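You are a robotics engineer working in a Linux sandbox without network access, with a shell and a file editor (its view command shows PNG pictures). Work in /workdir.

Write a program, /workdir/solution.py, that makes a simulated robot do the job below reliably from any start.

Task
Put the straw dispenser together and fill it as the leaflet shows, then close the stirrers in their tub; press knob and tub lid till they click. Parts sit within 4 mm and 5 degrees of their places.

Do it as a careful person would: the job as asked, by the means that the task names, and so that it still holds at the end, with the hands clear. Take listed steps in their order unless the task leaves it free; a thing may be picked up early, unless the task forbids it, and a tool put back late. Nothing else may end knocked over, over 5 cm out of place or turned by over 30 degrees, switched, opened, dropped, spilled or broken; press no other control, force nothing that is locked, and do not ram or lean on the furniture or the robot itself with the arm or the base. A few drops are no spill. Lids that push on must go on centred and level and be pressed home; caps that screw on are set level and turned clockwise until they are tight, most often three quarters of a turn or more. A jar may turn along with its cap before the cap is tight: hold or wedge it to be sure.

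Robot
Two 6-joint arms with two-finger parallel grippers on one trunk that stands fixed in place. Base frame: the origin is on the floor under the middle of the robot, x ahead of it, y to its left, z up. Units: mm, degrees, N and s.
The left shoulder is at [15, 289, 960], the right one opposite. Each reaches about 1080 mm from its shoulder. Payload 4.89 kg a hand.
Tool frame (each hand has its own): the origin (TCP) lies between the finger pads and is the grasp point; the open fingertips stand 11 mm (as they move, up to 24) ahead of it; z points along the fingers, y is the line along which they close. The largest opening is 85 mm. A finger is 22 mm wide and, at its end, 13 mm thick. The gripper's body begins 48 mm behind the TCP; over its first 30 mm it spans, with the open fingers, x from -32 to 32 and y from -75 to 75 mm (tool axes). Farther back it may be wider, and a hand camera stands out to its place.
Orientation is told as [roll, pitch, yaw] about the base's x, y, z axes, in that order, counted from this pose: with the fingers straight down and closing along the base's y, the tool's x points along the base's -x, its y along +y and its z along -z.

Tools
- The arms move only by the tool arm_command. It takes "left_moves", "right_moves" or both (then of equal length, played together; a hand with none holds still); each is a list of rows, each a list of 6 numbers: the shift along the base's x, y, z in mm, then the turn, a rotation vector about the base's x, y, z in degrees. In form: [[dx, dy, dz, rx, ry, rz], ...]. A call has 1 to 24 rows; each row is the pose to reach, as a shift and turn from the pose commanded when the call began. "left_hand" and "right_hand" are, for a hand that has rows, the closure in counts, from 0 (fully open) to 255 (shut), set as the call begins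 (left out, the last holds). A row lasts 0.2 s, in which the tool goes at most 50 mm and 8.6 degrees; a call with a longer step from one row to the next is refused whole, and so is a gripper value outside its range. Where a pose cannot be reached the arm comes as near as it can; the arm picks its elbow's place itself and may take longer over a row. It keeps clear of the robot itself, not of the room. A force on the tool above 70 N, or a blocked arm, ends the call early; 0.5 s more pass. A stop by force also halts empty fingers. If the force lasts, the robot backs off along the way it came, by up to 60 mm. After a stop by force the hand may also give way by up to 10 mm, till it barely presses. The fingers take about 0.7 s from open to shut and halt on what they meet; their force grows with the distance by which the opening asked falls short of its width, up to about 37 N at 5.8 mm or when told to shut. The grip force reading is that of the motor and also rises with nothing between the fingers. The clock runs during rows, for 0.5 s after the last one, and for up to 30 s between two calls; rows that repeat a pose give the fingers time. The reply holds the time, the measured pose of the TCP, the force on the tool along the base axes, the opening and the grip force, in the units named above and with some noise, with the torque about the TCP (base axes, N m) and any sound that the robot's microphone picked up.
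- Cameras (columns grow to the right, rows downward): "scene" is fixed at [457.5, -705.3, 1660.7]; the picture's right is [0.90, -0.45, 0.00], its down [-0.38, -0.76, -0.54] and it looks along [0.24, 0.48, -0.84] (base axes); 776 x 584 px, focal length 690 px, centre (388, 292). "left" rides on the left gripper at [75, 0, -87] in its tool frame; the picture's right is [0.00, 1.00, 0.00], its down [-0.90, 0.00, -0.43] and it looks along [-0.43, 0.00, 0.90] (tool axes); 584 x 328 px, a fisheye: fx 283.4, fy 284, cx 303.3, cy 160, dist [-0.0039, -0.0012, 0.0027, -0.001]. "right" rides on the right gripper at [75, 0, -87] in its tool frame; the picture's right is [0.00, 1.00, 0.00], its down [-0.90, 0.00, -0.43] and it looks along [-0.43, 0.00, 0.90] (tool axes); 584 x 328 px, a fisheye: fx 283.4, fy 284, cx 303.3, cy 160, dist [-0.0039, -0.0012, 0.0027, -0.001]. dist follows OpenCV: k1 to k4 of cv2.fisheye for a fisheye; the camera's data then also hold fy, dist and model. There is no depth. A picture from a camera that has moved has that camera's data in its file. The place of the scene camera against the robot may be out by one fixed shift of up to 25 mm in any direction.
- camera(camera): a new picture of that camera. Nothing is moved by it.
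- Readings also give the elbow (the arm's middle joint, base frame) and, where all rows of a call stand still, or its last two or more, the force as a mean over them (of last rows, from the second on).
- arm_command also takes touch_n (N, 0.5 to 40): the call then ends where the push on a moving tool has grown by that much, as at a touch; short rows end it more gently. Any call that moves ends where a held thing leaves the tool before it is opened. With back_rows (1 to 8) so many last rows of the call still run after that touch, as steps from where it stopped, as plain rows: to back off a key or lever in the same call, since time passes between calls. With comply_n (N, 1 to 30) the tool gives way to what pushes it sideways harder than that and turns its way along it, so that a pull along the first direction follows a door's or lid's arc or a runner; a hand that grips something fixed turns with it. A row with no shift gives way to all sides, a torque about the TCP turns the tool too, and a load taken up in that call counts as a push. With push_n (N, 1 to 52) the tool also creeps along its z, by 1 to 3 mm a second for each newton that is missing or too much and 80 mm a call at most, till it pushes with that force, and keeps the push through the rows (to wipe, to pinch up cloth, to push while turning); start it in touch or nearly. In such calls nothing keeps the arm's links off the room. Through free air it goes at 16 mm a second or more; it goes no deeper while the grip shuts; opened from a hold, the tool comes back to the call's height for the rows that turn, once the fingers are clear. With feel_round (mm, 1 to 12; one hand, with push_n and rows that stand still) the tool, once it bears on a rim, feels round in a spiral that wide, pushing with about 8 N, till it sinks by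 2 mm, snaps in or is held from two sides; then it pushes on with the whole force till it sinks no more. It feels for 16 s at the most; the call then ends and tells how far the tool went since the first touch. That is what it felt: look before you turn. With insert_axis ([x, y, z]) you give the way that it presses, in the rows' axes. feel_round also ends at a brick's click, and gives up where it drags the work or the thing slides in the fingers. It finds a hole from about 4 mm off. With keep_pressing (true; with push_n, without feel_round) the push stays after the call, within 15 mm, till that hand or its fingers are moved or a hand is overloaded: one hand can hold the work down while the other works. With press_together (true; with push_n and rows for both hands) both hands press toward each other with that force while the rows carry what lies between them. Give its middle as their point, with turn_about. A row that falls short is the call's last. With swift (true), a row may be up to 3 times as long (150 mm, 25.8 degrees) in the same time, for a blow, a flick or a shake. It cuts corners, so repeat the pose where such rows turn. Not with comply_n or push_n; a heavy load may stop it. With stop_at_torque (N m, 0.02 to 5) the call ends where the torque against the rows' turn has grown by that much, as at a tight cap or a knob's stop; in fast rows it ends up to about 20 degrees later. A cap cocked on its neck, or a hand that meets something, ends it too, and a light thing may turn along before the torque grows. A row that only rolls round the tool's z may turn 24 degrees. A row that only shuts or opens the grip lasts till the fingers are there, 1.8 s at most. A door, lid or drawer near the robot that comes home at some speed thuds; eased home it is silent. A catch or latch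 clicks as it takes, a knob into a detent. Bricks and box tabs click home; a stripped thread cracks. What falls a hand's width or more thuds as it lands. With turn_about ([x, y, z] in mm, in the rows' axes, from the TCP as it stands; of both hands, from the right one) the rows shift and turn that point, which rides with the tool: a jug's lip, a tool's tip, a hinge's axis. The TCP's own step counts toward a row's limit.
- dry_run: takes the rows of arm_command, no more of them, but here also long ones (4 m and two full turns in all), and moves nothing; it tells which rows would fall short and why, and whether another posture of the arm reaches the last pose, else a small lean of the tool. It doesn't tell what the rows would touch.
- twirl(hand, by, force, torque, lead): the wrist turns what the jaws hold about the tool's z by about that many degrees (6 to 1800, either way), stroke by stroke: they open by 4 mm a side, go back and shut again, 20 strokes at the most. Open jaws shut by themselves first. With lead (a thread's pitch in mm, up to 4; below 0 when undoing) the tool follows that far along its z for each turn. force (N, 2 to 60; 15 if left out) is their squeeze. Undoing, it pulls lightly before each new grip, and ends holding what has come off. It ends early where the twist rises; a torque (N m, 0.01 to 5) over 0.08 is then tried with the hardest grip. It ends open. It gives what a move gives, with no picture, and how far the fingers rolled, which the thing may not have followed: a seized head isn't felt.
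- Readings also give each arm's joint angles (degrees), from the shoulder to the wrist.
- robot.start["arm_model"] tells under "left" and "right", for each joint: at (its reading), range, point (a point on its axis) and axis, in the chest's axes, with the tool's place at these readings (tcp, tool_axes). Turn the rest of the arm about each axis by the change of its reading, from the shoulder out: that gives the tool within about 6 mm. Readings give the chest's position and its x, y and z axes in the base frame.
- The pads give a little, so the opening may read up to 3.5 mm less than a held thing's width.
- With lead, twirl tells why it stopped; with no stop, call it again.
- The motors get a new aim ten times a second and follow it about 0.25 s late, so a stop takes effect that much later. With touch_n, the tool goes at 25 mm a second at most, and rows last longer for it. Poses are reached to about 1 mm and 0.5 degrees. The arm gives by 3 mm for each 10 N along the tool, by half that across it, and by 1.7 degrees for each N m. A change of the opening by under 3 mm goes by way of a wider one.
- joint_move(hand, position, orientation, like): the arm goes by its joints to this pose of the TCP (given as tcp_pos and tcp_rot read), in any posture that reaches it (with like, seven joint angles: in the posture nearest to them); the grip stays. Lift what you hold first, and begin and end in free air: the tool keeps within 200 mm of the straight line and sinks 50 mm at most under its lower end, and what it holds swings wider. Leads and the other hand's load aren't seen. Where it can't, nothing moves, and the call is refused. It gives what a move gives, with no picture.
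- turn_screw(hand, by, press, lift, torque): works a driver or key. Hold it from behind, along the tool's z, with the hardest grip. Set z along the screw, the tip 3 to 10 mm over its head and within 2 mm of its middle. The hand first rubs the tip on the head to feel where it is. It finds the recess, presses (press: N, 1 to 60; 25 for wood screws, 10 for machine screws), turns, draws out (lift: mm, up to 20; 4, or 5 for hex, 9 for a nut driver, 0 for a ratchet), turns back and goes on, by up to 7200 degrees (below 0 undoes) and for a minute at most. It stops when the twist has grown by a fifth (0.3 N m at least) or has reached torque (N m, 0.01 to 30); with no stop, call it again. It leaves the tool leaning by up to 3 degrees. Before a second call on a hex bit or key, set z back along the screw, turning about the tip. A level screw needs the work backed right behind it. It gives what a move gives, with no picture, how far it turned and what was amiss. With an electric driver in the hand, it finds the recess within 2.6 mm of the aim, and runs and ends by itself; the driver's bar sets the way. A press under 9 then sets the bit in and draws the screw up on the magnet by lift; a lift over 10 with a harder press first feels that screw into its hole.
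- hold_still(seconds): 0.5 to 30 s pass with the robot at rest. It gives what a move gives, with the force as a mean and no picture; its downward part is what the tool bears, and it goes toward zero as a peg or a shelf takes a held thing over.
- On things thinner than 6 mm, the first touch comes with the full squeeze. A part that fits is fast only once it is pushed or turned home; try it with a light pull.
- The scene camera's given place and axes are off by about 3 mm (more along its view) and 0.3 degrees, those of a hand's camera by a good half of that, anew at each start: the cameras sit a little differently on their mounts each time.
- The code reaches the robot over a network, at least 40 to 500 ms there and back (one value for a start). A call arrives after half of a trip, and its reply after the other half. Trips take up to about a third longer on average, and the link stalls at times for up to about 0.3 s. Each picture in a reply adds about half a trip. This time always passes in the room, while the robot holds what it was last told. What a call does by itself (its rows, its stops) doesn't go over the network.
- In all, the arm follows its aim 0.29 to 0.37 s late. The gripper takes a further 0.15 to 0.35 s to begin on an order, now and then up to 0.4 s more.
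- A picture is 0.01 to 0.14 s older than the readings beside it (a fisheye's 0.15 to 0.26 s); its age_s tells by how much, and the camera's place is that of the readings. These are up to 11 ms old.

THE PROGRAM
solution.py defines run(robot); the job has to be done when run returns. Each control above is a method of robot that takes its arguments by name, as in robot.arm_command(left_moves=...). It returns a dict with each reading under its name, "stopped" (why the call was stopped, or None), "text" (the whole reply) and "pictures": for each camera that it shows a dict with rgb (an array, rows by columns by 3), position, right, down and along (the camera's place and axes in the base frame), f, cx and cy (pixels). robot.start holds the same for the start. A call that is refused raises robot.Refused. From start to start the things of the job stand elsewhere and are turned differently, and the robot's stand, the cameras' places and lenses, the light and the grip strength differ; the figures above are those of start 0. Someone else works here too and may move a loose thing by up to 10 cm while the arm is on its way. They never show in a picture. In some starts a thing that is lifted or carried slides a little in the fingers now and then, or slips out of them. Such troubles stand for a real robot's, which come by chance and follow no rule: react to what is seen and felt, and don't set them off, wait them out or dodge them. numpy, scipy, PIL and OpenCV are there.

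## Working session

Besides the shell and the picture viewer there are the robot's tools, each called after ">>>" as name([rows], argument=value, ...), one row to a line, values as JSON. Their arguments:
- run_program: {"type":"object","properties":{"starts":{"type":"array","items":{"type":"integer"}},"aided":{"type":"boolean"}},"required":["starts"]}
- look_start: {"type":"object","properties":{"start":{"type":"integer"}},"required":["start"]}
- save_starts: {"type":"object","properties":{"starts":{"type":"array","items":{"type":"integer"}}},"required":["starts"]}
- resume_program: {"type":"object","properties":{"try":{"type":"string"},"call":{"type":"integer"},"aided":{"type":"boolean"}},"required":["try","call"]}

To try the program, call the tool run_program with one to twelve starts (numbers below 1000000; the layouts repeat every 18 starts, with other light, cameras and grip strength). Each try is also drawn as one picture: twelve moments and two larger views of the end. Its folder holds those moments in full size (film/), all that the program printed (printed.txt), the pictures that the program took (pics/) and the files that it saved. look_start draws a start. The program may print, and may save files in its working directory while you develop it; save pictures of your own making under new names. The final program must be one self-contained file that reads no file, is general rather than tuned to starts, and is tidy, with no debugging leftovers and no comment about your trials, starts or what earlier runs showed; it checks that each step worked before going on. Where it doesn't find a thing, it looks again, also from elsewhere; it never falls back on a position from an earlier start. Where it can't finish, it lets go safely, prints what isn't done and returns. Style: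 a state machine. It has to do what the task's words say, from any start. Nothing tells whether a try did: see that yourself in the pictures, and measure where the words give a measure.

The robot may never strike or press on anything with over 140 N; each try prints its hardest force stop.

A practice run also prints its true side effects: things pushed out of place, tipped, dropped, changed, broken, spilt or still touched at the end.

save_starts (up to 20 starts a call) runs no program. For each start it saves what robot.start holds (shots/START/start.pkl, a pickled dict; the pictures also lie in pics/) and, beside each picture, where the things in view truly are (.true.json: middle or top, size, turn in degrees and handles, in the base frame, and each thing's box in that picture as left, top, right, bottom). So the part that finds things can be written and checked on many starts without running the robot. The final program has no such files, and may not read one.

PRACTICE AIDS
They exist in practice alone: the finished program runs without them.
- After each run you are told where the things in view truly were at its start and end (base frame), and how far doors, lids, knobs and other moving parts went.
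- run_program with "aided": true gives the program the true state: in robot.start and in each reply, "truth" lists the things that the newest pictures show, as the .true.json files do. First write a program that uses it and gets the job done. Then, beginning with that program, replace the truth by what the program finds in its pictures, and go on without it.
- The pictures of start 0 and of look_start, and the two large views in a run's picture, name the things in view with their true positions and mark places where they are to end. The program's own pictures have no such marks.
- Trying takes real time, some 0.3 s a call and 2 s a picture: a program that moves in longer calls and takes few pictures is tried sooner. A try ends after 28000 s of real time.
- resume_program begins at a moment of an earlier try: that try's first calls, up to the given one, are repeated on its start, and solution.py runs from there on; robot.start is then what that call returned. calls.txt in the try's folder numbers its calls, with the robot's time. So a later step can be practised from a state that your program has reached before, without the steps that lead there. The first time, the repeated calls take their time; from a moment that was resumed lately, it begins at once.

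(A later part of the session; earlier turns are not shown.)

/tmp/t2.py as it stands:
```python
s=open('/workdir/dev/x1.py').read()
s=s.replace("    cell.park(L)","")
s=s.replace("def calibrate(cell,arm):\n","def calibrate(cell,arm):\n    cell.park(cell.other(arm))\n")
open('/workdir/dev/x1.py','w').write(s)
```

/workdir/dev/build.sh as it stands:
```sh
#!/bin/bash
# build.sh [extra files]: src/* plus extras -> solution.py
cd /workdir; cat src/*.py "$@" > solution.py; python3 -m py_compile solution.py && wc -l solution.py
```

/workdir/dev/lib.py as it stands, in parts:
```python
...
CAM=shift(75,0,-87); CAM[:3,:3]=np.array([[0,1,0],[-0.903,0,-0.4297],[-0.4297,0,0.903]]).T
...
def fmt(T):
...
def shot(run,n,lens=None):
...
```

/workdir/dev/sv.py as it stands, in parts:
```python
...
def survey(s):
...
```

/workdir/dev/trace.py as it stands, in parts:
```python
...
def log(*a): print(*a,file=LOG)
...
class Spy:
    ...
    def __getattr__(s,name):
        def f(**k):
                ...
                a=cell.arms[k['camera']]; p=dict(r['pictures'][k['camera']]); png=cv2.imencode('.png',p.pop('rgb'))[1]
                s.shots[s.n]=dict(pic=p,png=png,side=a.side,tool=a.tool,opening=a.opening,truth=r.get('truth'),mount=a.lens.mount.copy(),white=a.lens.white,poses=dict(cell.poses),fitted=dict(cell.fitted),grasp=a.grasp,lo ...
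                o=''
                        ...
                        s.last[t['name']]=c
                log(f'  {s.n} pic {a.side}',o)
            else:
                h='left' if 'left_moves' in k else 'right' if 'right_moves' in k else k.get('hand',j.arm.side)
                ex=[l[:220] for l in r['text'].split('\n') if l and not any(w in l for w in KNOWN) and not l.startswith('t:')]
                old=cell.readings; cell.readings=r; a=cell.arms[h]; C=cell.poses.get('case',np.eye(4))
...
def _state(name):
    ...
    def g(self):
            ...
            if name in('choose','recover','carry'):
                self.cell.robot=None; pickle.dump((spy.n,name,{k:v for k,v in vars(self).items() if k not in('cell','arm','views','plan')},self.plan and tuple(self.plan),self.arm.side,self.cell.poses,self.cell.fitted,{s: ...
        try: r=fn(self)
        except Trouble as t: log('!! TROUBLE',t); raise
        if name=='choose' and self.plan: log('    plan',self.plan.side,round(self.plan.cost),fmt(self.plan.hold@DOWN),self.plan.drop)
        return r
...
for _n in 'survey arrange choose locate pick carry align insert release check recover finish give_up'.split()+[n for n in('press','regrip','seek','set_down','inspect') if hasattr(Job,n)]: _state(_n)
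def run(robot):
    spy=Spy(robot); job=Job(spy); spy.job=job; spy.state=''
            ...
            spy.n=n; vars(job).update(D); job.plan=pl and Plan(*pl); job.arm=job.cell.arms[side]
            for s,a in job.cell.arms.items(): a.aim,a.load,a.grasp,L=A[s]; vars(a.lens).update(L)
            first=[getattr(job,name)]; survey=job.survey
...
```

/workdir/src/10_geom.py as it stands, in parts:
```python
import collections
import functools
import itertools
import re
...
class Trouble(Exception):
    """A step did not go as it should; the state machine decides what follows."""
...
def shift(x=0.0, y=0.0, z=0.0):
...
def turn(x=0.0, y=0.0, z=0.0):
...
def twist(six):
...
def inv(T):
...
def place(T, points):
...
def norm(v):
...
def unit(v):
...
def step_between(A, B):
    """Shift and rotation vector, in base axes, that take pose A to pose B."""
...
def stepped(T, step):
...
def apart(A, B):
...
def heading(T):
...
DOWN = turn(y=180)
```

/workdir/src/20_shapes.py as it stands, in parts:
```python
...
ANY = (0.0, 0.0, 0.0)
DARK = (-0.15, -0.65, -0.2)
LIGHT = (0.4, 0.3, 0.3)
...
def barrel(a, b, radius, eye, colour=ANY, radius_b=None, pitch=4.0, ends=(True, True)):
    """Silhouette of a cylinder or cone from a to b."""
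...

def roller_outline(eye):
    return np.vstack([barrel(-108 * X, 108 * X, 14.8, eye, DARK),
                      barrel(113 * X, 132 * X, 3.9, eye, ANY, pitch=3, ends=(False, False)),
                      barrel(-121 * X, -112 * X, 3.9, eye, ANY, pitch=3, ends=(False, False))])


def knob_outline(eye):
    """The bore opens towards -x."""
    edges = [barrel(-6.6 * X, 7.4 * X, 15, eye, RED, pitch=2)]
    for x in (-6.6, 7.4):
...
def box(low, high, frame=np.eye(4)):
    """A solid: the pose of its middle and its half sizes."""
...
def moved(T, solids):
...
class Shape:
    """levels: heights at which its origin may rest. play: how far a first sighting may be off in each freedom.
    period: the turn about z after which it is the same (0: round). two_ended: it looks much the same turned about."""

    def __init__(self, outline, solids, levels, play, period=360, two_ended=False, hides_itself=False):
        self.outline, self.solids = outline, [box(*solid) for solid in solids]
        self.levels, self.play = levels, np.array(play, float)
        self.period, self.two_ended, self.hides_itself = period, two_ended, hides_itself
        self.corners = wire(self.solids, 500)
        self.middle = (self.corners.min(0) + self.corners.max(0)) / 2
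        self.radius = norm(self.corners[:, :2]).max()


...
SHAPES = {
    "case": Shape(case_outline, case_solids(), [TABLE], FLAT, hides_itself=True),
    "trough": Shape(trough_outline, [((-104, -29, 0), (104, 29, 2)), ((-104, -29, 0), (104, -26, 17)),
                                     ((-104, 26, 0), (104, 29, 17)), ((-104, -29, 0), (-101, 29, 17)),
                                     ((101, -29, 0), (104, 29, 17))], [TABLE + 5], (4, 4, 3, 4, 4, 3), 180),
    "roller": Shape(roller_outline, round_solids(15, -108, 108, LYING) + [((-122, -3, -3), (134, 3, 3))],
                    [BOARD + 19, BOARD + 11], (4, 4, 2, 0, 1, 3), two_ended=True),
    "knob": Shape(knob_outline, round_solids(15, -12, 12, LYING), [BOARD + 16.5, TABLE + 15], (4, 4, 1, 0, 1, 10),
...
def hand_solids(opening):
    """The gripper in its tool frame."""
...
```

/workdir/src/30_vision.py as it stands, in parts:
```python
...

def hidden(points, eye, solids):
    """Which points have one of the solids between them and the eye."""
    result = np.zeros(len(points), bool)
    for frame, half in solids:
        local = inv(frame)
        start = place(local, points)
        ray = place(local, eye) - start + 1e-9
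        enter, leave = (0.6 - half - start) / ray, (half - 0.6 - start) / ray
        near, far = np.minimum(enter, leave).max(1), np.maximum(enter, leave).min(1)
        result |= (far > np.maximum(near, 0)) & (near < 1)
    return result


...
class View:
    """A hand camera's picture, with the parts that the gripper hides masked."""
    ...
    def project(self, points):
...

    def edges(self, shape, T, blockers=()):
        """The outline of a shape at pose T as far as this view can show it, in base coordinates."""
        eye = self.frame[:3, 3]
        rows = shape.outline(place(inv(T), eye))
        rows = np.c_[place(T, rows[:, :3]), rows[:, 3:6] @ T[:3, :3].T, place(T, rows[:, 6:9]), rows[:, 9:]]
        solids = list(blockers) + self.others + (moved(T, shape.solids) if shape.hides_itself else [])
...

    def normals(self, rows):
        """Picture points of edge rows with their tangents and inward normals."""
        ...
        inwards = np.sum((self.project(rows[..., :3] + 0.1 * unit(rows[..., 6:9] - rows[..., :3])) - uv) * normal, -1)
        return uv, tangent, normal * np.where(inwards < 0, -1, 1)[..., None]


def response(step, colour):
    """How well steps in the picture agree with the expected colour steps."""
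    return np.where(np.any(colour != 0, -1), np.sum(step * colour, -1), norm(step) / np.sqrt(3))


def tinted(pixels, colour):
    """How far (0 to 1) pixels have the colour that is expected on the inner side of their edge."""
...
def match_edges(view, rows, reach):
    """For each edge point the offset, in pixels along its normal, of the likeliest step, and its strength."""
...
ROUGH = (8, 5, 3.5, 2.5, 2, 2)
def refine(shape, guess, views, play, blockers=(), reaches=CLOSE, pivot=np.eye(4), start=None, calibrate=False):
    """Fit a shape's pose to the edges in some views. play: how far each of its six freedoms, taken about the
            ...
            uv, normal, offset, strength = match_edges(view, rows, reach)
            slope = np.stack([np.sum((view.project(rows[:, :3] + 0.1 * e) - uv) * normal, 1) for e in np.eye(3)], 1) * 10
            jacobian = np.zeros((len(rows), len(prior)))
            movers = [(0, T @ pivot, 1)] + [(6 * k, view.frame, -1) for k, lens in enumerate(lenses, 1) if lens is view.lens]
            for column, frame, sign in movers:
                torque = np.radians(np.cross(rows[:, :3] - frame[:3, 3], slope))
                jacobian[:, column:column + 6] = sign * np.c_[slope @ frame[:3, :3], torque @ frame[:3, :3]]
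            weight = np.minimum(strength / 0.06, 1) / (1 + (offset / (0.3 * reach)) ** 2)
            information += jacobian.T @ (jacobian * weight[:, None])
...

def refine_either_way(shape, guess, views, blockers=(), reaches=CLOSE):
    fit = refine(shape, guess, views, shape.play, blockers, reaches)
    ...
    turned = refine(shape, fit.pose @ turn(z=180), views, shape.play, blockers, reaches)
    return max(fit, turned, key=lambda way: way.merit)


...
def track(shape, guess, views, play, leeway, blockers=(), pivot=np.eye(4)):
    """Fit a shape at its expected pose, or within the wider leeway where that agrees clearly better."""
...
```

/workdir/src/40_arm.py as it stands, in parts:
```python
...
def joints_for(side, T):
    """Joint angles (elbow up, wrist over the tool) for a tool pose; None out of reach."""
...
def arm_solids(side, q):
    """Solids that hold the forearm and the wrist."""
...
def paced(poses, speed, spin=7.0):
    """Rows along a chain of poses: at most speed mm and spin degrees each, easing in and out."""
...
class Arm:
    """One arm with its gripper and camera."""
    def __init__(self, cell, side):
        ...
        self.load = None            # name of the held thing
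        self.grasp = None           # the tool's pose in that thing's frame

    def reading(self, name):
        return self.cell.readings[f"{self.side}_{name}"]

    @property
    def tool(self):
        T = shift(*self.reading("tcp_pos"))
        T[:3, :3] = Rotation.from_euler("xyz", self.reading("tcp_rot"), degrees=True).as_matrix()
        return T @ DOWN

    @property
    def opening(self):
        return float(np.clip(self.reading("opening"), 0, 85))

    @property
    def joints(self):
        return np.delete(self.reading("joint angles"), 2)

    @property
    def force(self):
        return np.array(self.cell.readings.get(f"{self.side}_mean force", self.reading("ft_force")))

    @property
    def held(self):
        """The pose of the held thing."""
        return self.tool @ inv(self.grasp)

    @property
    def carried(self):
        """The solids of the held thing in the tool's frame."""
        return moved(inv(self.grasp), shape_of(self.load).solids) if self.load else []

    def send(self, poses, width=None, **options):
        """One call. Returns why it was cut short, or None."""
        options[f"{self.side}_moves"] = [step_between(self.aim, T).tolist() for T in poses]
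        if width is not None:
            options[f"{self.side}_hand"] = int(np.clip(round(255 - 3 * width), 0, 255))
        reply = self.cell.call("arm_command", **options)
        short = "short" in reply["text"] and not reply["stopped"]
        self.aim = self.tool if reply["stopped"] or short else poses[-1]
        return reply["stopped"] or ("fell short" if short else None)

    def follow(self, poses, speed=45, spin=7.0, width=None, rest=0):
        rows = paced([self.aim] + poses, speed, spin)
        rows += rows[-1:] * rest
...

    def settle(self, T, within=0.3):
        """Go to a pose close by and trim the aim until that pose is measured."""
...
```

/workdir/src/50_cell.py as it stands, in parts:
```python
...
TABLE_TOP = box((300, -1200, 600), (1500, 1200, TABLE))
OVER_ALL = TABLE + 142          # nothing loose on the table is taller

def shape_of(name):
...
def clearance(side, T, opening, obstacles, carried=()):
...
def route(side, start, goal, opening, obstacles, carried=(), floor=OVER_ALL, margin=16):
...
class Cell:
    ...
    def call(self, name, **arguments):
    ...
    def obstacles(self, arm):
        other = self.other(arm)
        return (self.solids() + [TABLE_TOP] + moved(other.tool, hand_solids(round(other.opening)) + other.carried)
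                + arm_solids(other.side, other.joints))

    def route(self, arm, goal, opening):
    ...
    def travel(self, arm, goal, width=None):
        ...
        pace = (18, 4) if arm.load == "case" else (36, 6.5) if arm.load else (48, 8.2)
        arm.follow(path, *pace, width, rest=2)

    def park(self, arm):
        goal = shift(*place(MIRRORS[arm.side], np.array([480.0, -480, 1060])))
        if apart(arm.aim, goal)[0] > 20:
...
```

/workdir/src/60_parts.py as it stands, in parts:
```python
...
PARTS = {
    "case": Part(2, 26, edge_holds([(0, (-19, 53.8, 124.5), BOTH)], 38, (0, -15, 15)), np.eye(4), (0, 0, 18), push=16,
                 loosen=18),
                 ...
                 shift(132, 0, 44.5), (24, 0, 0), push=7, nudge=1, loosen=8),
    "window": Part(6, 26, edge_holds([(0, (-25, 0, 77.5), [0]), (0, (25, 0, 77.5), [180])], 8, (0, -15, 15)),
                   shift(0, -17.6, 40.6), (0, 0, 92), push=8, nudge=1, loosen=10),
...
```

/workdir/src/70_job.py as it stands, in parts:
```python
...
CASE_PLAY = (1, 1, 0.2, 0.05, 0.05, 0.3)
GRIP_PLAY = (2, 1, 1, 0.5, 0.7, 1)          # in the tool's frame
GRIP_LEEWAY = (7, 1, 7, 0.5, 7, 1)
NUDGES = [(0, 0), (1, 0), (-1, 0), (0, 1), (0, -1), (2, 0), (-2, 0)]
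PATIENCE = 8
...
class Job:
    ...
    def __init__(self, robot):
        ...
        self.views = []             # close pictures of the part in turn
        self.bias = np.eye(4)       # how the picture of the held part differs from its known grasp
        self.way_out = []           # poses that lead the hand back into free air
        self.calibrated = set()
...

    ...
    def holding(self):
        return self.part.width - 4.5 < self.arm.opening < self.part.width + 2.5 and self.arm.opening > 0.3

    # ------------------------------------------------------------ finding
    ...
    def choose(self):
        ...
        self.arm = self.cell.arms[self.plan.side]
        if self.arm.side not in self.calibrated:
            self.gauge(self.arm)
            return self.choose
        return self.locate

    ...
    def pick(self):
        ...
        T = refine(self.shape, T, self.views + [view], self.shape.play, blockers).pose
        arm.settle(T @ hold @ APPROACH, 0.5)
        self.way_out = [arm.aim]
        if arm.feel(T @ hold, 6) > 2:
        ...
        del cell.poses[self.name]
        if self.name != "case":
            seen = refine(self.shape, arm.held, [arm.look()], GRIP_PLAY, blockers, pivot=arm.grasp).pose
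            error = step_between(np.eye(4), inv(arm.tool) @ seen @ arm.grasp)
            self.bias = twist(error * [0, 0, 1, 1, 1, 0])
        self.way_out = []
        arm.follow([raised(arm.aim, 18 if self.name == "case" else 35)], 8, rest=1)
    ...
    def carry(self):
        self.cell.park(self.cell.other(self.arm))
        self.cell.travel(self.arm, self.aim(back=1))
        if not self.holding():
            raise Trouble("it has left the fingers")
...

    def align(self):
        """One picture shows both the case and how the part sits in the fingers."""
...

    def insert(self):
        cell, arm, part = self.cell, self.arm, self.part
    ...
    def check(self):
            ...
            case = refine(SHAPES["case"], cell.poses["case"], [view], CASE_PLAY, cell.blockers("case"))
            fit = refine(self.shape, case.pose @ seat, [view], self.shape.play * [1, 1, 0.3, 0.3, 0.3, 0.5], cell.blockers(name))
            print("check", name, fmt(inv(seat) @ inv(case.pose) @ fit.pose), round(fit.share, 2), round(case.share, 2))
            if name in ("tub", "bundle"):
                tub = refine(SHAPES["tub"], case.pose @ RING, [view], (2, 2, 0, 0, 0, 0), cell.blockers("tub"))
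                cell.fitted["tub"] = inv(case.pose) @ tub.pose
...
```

```bash
cd /workdir && python3 - <<'E'
import re
def sub(f,a,b):
    s=open(f).read(); assert s.count(a)==1,(f,a,s.count(a)); open(f,'w').write(s.replace(a,b))
g='src/10_geom.py'; sub(g,"import collections\n","import collections\nimport copy\n")
f='src/20_shapes.py'
sub(f,'''def roller_outline(eye):
    return np.vstack([barrel(-108 * X, 108 * X, 14.8, eye, DARK),
                      barrel(113 * X, 132 * X, 3.9, eye, ANY, pitch=3, ends=(False, False)),
                      barrel(-121 * X, -112 * X, 3.9, eye, ANY, pitch=3, ends=(False, False))])
''','''def roller_outline(eye):
    return np.vstack([barrel(-108 * X, 108 * X, 14.8, eye, DARK, pitch=5),
                      barrel(113 * X, 121 * X, 3.9, eye, ANY, pitch=3, ends=(False, False)),
                      barrel(-121 * X, -113 * X, 3.9, eye, ANY, pitch=3, ends=(False, False))])


def long_axle_outline(eye):
    return barrel(120 * X, 131 * X, 3.9, eye, LIGHT, pitch=1, ends=(False, False))
''')
sub(f,'''    period: the turn about z after which it is the same (0: round). two_ended: it looks much the same turned about."""

    def __init__(self, outline, solids, levels, play, period=360, two_ended=False, hides_itself=False):
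        self.outline, self.solids = outline, [box(*solid) for solid in solids]
        self.levels, self.play = levels, np.array(play, float)
        self.period, self.two_ended, self.hides_itself = period, two_ended, hides_itself
''','''    period: the turn about z after which it is the same (0: round). two_ended: it looks much the same turned about.
    telltale: a piece of its outline that only one of its ends has."""

    def __init__(self, outline, solids, levels, play, period=360, two_ended=False, telltale=None, hides_itself=False):
        self.outline, self.solids = outline, [box(*solid) for solid in solids]
        self.levels, self.play = levels, np.array(play, float)
        self.period, self.two_ended, self.telltale, self.hides_itself = period, two_ended, telltale, hides_itself
''')
sub(f,"(4, 4, 2, 0, 1, 3), two_ended=True),","(4, 4, 2, 0, 1, 3), two_ended=True, telltale=long_axle_outline),")
f='src/30_vision.py'
sub(f,'''    def edges(self, shape, T, blockers=()):
        """The outline of a shape at pose T as far as this view can show it, in base coordinates."""
        eye = self.frame[:3, 3]
        rows = shape.outline(place(inv(T), eye))
''','''    def displaced(self, T):
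        """The same camera, moved by T."""
        view = copy.copy(self)
        view.given, view.tool = T @ self.given, T @ self.tool
        return view

    def edges(self, shape, T, blockers=(), outline=None):
        """The outline of a shape at pose T as far as this view can show it, in base coordinates."""
        eye = self.frame[:3, 3]
        rows = (outline or shape.outline)(place(inv(T), eye))
        if not len(rows):
            return rows
''')
sub(f,'''        return uv, tangent, normal * np.where(inwards < 0, -1, 1)[..., None]
''','''        return uv, tangent, normal * np.where(inwards < 0, -1, 1)[..., None]

    def leverage(self, rows, frame):
        """By how many pixels each edge point moves along its normal for the six freedoms of a frame."""
        uv, _, normal = self.normals(rows)
        slope = np.stack([np.sum((self.project(rows[:, :3] + 0.1 * e) - uv) * normal, 1) for e in np.eye(3)], 1) * 10
        torque = np.radians(np.cross(rows[:, :3] - frame[:3, 3], slope))
        return np.c_[slope @ frame[:3, :3], torque @ frame[:3, :3]]
''')
sub(f,'''            slope = np.stack([np.sum((view.project(rows[:, :3] + 0.1 * e) - uv) * normal, 1) for e in np.eye(3)], 1) * 10
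            jacobian = np.zeros((len(rows), len(prior)))
            movers = [(0, T @ pivot, 1)] + [(6 * k, view.frame, -1) for k, lens in enumerate(lenses, 1) if lens is view.lens]
            for column, frame, sign in movers:
                torque = np.radians(np.cross(rows[:, :3] - frame[:3, 3], slope))
                jacobian[:, column:column + 6] = sign * np.c_[slope @ frame[:3, :3], torque @ frame[:3, :3]]
''','''            jacobian = np.hstack([view.leverage(rows, T @ pivot)]
                                 + [-view.leverage(rows, view.frame) * (lens is view.lens) for lens in lenses])
''')
sub(f,'''def refine_either_way(''','''def evidence(shape, T, views, blockers):
    """How clearly the views show the piece that tells one end of a shape from the other."""
    total = 0
    for view in views if shape.telltale else ():
        rows = view.edges(shape, T, blockers, shape.telltale)
        if len(rows):
            _, _, offset, strength = match_edges(view, rows, 2.5)
            total += np.sum(np.minimum(strength, 0.2) * (np.abs(offset) < 1.5))
    return total


def refine_either_way(''')
sub(f,"    return max(fit, turned, key=lambda way: way.merit)","    return max(fit, turned, key=lambda way: way.merit + 100 * evidence(shape, way.pose, views, blockers))")
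sub(f,'''def hidden(points, eye, solids):
    """Which points have one of the solids between them and the eye."""
    result = np.zeros(len(points), bool)
    for frame, half in solids:
        local = inv(frame)
        start = place(local, points)
        ray = place(local, eye) - start + 1e-9
        enter, leave = (0.6 - half - start) / ray, (half - 0.6 - start) / ray
        near, far = np.minimum(enter, leave).max(1), np.maximum(enter, leave).min(1)
        result |= (far > np.maximum(near, 0)) & (near < 1)
    return result
''','''def hidden(points, eye, solids):
    """Which points have one of the solids between them and the eye."""
    if not solids:
        return np.zeros(len(points), bool)
    frames, halves = (np.array(column) for column in zip(*solids))
    start = frames[:, :3, :3].transpose(0, 2, 1) @ (np.c_[points.T, eye] - frames[:, :3, 3:])
    start, ray, halves = start[..., :-1], start[..., -1:] - start[..., :-1] + 1e-9, halves[..., None] - 0.6
    enter, leave = (-halves - start) / ray, (halves - start) / ray
    near, far = np.minimum(enter, leave).max(1), np.maximum(enter, leave).min(1)
    return np.any((far > np.maximum(near, 0)) & (near < 1), 0)
''')
E
cat dev/t2.py; cat > dev/q.py <<'E'
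exec(open('/workdir/dev/sv.py').read())
sh=SHAPES['roller']
for s in range(18,36):
    V,P,tr=survey(s); T=P['roller']
    f=refine(sh,T,V,sh.play,(),ROUGH); g=refine(sh,f.pose@turn(z=180),V,sh.play,(),ROUGH)
    print(s,'%.1f %.1f'%(f.merit,g.merit),'%.2f %.2f'%(evidence(sh,f.pose,V,()),evidence(sh,g.pose,V,())))
for run,ns,T in(('016_start19',(81,83),shift(865,-345,767)@turn(z=-92)),('016_start31',(70,72),shift(676.3,-389.3,767)@turn(z=-90))):
    V=[shot(run,n)[0] for n in ns]
    f=refine(sh,T,V,sh.play); g=refine(sh,f.pose@turn(z=180),V,sh.play)
    print(run,'%.1f %.1f'%(f.merit,g.merit),'%.2f %.2f'%(evidence(sh,f.pose,V,()),evidence(sh,g.pose,V,())))
E
python3 dev/q.py
```

```text
exec(open('/workdir/dev/sv.py').read())
names=sys.argv[1].split(',')
for s in map(int,sys.argv[2:]):
    V,P,tr=survey(s)
    for name in names:
        t=time.time(); sh=SHAPES[name]
        b=P['board 1' if name in('trough','roller','knob','straw') else 'board 2'][:3,3]
        reg=(b[0]-230,b[0]+290,b[1]-220,b[1]+220); n=4 if name=='straw' else 1
        if name=='board': reg=(450,1000,-650,550); n=2
        F=find(sh,V,reg,moved(P['case'],SHAPES['case'].solids),keep=n+3)
        o=['%.2f %s'%(f.share,err(name,f.pose,P).round(0).astype(int)) for f in F[:n]]
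        print(s,name,' '.join(o),'next %.2f'%(F[n].share if len(F)>n else 0),round(time.time()-t,1),flush=True)
18 313.4 310.3 6.03 9.14
19 260.4 250.8 8.97 9.78
20 289.7 288.9 10.32 6.87
21 283.1 285.6 14.39 6.98
22 319.4 319.4 6.97 12.61
23 321.9 321.5 4.65 8.08
24 359.8 350.2 13.49 7.74
25 313.1 308.5 5.18 9.49
26 295.6 315.2 7.72 11.10
27 387.1 388.1 9.56 5.83
28 285.2 284.3 13.50 4.61
29 238.0 230.4 7.18 7.57
30 295.1 297.8 8.14 5.64
31 297.5 299.4 6.32 8.70
32 308.4 311.8 10.40 7.86
33 342.3 340.1 7.43 12.77
34 320.5 318.3 9.83 5.68
35 355.6 362.2 12.54 12.68
016_start19 106.4 106.7 4.68 0.00
016_start31 114.7 114.7 6.58 0.01
```

```bash
cd /workdir && cat > dev/q.py <<'E'
exec(open('/workdir/dev/sv.py').read())
sh=SHAPES['roller']
for s in range(18,36,2):
    V,P,tr=survey(s); T=P['roller']
    f=refine(sh,T,V,sh.play,(),ROUGH); g=refine(sh,f.pose@turn(z=180),V,sh.play,(),ROUGH)
    print(s,round(heading(T)),' '.join('%.1f/%.1f(%d)'%(evidence(sh,f.pose,[v],()),evidence(sh,g.pose,[v],()),place(inv(f.pose),v.frame[:3,3])[0]) for v in V if evidence(sh,f.pose,[v],())+evidence(sh,g.pose,[v],())>0))
E
python3 dev/q.py
```

```text
18 -86 0.0/1.9(-361) 2.9/1.0(-109) 3.2/1.0(-111) 0.0/1.7(-126) 0.0/0.7(-537) 0.0/1.6(-522) 0.0/1.3(-785)
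20 -90 0.0/1.4(-269) 0.4/1.0(-266) 4.0/0.8(-14) 4.2/0.8(-17) 1.8/1.8(-19) 0.0/1.1(-426)
22 -91 0.2/0.8(-319) 0.0/0.6(-322) 3.8/0.9(-74) 2.9/0.8(-71) 0.0/3.2(-480) 0.0/3.2(-485) 0.0/3.0(-730)
24 -89 0.0/1.8(-232) 0.8/0.6(-225) 4.1/1.4(25) 4.3/1.0(23) 4.3/2.4(17) 0.0/0.3(-386) 0.0/0.2(-642)
26 -91 0.4/1.6(-187) 0.2/1.0(-192) 2.1/1.0(57) 4.0/0.0(62) 0.5/0.0(-349) 0.5/1.5(-351) 0.0/3.3(-602) 0.0/2.7(-598)
28 -89 0.0/0.6(-209) 0.8/0.9(-204) 3.8/1.2(43) 4.4/0.8(44) 4.0/0.6(38) 0.6/0.0(-370) 0.0/0.2(-365) 0.0/0.3(-619)
30 -91 0.9/0.5(-215) 0.6/0.6(-218) 2.2/1.9(31) 4.4/1.1(33) 0.0/1.5(-378)
32 -89 0.9/1.0(-192) 0.8/0.5(-189) 4.4/0.9(60) 4.1/0.0(55) 0.2/0.0(-353) 0.0/0.8(-350) 0.0/1.6(-599) 0.0/3.0(-602)
34 -90 0.0/0.5(-211) 1.2/0.6(-210) 2.2/1.4(38) 4.4/0.9(39) 2.1/0.5(38) 0.0/1.1(-372) 0.0/0.0(-621) 0.0/0.6(-622)
```

```bash
cd /workdir && python3 - <<'E'
def sub(f,a,b):
    s=open(f).read(); assert s.count(a)==1,(f,a,s.count(a)); open(f,'w').write(s.replace(a,b))
sub('src/20_shapes.py','''def long_axle_outline(eye):
    return barrel(120 * X, 131 * X, 3.9, eye, LIGHT, pitch=1, ends=(False, False))
''','''def long_axle_outline(eye):
    """Only a view from abeam tells it from the edge of the board."""
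    rows = barrel(120 * X, 131 * X, 3.9, eye, LIGHT, pitch=1, ends=(False, False))
    return rows if abs(eye[0]) < 140 else rows[:0]
''')
f='src/40_arm.py'
s=open(f).read()
s=s[:s.index('    def send(')]+'''    @property
    def solids(self):
        return moved(self.tool, hand_solids(round(self.opening))) + arm_solids(self.side, self.joints)

    def send(self, poses, width=None, **options):
        """One call. Returns why it was cut short, or None."""
        options[f"{self.side}_moves"] = [step_between(self.aim, T).tolist() for T in poses]
        if width is not None:
            options[f"{self.side}_hand"] = int(np.clip(round(255 - 3 * width), 0, 255))
        reply = self.cell.call("arm_command", **options)
        short = "short" in reply["text"] and not reply["stopped"]
        self.aim = self.tool if reply["stopped"] or short else poses[-1]
        return reply["stopped"] or ("fell short" if short else None)

    def follow(self, poses, speed=45, spin=7.0, width=None, rest=1):
        rows = paced([self.aim] + poses, speed, spin)
        rows += rows[-1:] * rest
        for k in range(0, len(rows), 24):
            stopped = self.send(rows[k:k + 24], width)
            if stopped:
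                raise Trouble(f"the {self.side} arm was stopped: {stopped}")

    def feel(self, T, force, speed=5):
        """Go straight to T, but stop at a touch. Returns how much of the way is left."""
        way = unit(T[:3, 3] - self.aim[:3, 3])
        rows = paced([self.aim, T], speed) + [T] * 2
        stopped = any(self.send(rows[k:k + 24], touch_n=force) for k in range(0, len(rows), 24))
        left = float((T[:3, 3] - self.tool[:3, 3]) @ way)
        if stopped:
            self.aim = shift(*-left * way) @ T
        return left

    def grip(self, width):
        self.send([self.aim] * 3, width)

    def look(self):
        picture = self.cell.robot.camera(camera=self.side)["pictures"][self.side]
        other = self.cell.other(self)
        view = View(picture, self.lens, self.tool, round(self.opening), other.solids * (apart(self.tool, other.tool)[0] < 500))
        if self.opening > 80:
            self.open_view = view
        return view
'''
s=s.replace('''        self.grasp = None           # the tool's pose in that thing's frame
''','''        self.grasp = None           # the tool's pose in that thing's frame
        self.open_view = None       # some view with the fingers open, to plan others by
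''')
open(f,'w').write(s)
f='src/50_cell.py'
sub(f,'''        return (self.solids() + [TABLE_TOP] + moved(other.tool, hand_solids(round(other.opening)) + other.carried)
                + arm_solids(other.side, other.joints))
''','''        return self.solids() + [TABLE_TOP, TRUNK] + other.solids + moved(other.tool, other.carried)
''')
sub(f,'''OVER_ALL =''','''TRUNK = box((-250, -330, 0), (170, 330, 1150))
OVER_ALL =''')
sub(f,'''        arm.follow(path, *pace, width, rest=2)
''','''        arm.follow(path, *pace, width, rest=2)
        if not arm.load:
            arm.aim = stepped(arm.aim, 0.3 * step_between(arm.aim, arm.tool))
''')
s=open(f).read()
s+='''
    def stand_by(self, holder, own_view, stops):
        """Bring the other hand to where its camera adds most to the holder's own view of its load,
        clear of the poses that the holder will pass. Returns whether there is such a place."""
        arm, shape, T = self.other(holder), shape_of(holder.load), holder.held
        obstacles, blockers = self.obstacles(arm), self.blockers() + holder.solids
        for U in stops:
            obstacles += moved(U, hand_solids(85) + holder.carried) + arm_solids(holder.side, joints_for(holder.side, U))

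        def information(view):
            rows = view.edges(shape, T, blockers if view is not own_view else ())
            leverage = view.leverage(rows, holder.tool)
            return leverage.T @ leverage

        known = information(own_view) + np.diag(1 / np.square(GRIP_LEEWAY))
        corners = place(inv(holder.grasp), shape.corners)
        weights = np.r_[1, 1, 1, np.radians(norm(np.cross(corners[:, None], np.eye(3))).max(0))] ** 2
        camera, options = place(inv(arm.open_view.tool), arm.open_view.frame[:3, 3]), []
        for yaw, tilt, distance in itertools.product(range(0, 360, 15), (45, 58, 70), (270, 340, 420)):
            sight = shift(*place(T, shape.middle)) @ turn(z=yaw) @ turn(y=-tilt) @ shift(z=distance)
            U = sight @ turn(y=24) @ DOWN @ shift(*-camera)
            if strain(arm.side, U) < 30 and clearance(arm.side, U, 85, obstacles) > 28:
                view = arm.open_view.displaced(U @ inv(arm.open_view.tool))
                view.others = []
                doubt = np.sqrt(np.diag(np.linalg.inv(known + information(view))) @ weights)
                options.append((doubt + 2e-4 * np.abs(joints_for(arm.side, U) - arm.joints).max(), U))
        for _, U in sorted(options, key=lambda option: option[0])[:12]:
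            if self.route(arm, U, 85):
                self.travel(arm, U, 85)
                return True
        return False
'''
s=s.replace('''OVER_ALL =''','''GRIP_PLAY = (2, 1, 1, 0.5, 0.7, 1)          # how far a held thing may be off, in the tool's frame
GRIP_LEEWAY = (7, 1, 7, 0.5, 7, 1)          # and how far once it has slid
OVER_ALL =''',1)
open(f,'w').write(s)
f='src/60_parts.py'
sub(f,'"case": Part(2, 26,','"case": Part(4, 26,')
sub(f,"(0, (25, 0, 77.5), [180])], 8, (0, -15, 15))","(0, (25, 0, 77.5), [180])], 8, (0, -15, 15))")
f='src/70_job.py'
sub(f,'''GRIP_PLAY = (2, 1, 1, 0.5, 0.7, 1)          # in the tool's frame
GRIP_LEEWAY = (7, 1, 7, 0.5, 7, 1)
''','')
sub(f,'''        self.bias = np.eye(4)       # how the picture of the held part differs from its known grasp
''','''        self.watched = False        # whether the other hand stands by with its camera
''')
sub(f,'''        return self.part.width - 4.5 < self.arm.opening < self.part.width + 2.5 and self.arm.opening > 0.3
''','''        part = self.part
        return max(part.width - 4.5, part.width - part.squeeze + 1, 1) < self.arm.opening < part.width + 2.5
''')
sub(f,'''        arm.settle(T @ hold @ APPROACH, 0.5)
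''','''        arm.follow([T @ hold @ APPROACH], 12)
''')
sub(f,'''        if self.name != "case":
            seen = refine(self.shape, arm.held, [arm.look()], GRIP_PLAY, blockers, pivot=arm.grasp).pose
            error = step_between(np.eye(4), inv(arm.tool) @ seen @ arm.grasp)
            self.bias = twist(error * [0, 0, 1, 1, 1, 0])
''','')
sub(f,'''        self.cell.park(self.cell.other(self.arm))
        self.cell.travel(self.arm, self.aim(back=1))
''','''        if apart(self.arm.aim, self.aim(back=1))[0] > 10:
            self.cell.park(self.cell.other(self.arm))
            self.watched = False
        self.cell.travel(self.arm, self.aim(back=1))
''')
s=open(f).read()
a=s.index('    def align(self):'); b=s.index('    def insert(self):')
s=s[:a]+'''    def both_views(self, view, hiders):
        """The hand's own view and, from the side, that of the other hand, made to agree about the case."""
        cell, case = self.cell, self.cell.poses["case"]
        if not self.watched:
            return [view]
        side_view = cell.other(self.arm).look()
        fit = refine(SHAPES["case"], case, [side_view], (1, 1, 1, 0.1, 0.1, 0.1), cell.blockers("case") + hiders,
                     pivot=inv(case) @ side_view.frame)
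        return [view, side_view.displaced(case @ inv(fit.pose))]

    def align(self):
        """Measure the case, and how the part sits in the fingers."""
        cell, arm = self.cell, self.arm
        view = arm.look()
        if not self.watched:
            self.watched = cell.stand_by(arm, view, [self.aim(back=0.5), self.aim()])
        held = moved(arm.held, self.shape.solids)
        fit = refine(SHAPES["case"], cell.poses["case"], [view], CASE_PLAY, cell.blockers("case") + held)
        if not self.sighting("case", [view], fit, held):
            print("the case is not where it was")
            self.troubles[self.name] += 1
            self.gauge(cell.other(arm))
            return self.carry if self.troubles[self.name] < PATIENCE else self.give_up
        fit = track(self.shape, arm.held, self.both_views(view, held), GRIP_PLAY, GRIP_LEEWAY, cell.blockers(), arm.grasp)
        if fit.share < 0.3:
            raise Trouble("it is not to be seen in the fingers")
        arm.grasp = inv(fit.pose) @ arm.tool
        arm.follow([self.aim(back=1)], 12, rest=2)
        return self.insert

'''+s[b:]
s=s.replace('''            fit = refine(self.shape, case.pose @ seat, [view], self.shape.play * [1, 1, 0.3, 0.3, 0.3, 0.5], cell.blockers(name))
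''','''            views = self.both_views(view, [])
            fit = refine(self.shape, case.pose @ seat, views, self.shape.play * [1, 1, 0.5, 0.5, 0.5, 0.5], cell.blockers(name))
''').replace('''        if self.arm.side not in self.calibrated:
            self.gauge(self.arm)
            return self.choose
''','''        for arm in (self.cell.other(self.arm), self.arm):
            if arm.side not in self.calibrated:
                self.gauge(arm)
                return self.choose
''').replace('''print("check", name,''','''log("check", name,''').replace("refine(SHAPES[\"tub\"], case.pose @ RING, [view],","refine(SHAPES[\"tub\"], case.pose @ RING, views,")
open(f,'w').write(s)
t=open('dev/trace.py').read()
t=t.replace("(a.aim,a.load,a.grasp,vars(a.lens))","(a.aim,a.load,a.grasp,vars(a.lens),a.open_view and {k:v for k,v in vars(a.open_view).items() if k not in('image','lens','free')}|{'free':cv2.imencode('.png',a.open_view.free.astype(np.uint8))[1]})")
t=t.replace("a.aim,a.load,a.grasp,L=A[s]; vars(a.lens).update(L)","a.aim,a.load,a.grasp,L,W=A[s]; vars(a.lens).update(L); a.open_view=View.__new__(View); vars(a.open_view).update(W,lens=a.lens,free=cv2.imdecode(W['free'],0).astype(np.float32))")
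t=t.replace("                o=''\n","                o=''; a=j.arm\n").replace("log(f'  {s.n} pic {a.side}',o)","log(f\"  {s.n} pic {k['camera']}\",o)")
t=t.replace("def run(robot):","""_follow=Arm.follow
_al=Job.align
def align(self):
    g=self.arm.grasp; r=_al(self); log('    slid',fmt(inv(self.arm.grasp)@g),'watched',self.watched, 'obs',fmt(inv(self.cell.poses['case'])@self.cell.other(self.arm).tool@DOWN)); return r
Job.align=align
def run(robot):""") if 0 else t
t=t.replace("        try: r=fn(self)\n","        g0=self.arm.grasp\n        try: r=fn(self)\n").replace("        if name=='choose' and self.plan:","        if name=='align': log('    slid',fmt(inv(self.arm.grasp)@g0),'watched',self.watched,'obs',fmt(inv(self.cell.poses['case'])@self.cell.other(self.arm).tool@DOWN))\n        if name=='choose' and self.plan:")
t=t.replace("ex=[l[:220]","ex=[l[:90]")
open('dev/trace.py','w').write(t)
E
grep -n "def strain" src/*.py; dev/build.sh dev/trace.py; python3 - <<'E'
exec(open('/workdir/dev/lib.py').read())
U=shift(700,0,900)@turn(y=-58)@shift(z=300)@turn(y=24)@DOWN@shift(*-CAM[:3,3])
C=U@CAM; print(C[:3,3],C[:3,2],unit(np.array([700,0,900])-C[:3,3]),U[:3,3],U[:3,2])
E
```

```text
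src/60_parts.py:61:def strain(side, T):
1532 solution.py
[ 445.59    0.   1058.98] [ 0.86  0.   -0.51] [ 0.85  0.   -0.53] [ 556.41    0.   1028.79] [ 0.56  0.   -0.83]
```

```bash
cd /workdir && sed -i 's/(0, (25, 0, 77.5), \[180\])\], 8, (0, -15, 15))/(0, (25, 0, 77.5), [180])], 18, (0, -15, 15))/' src/60_parts.py && sed -i 's/^                s.shots\[s.n\]=dict(pic=p,png=png,side=a.side/                s.shots[s.n]=dict(pic=p,png=png,side=a.side/' dev/trace.py && dev/build.sh dev/trace.py
```

```text
1532 solution.py
```

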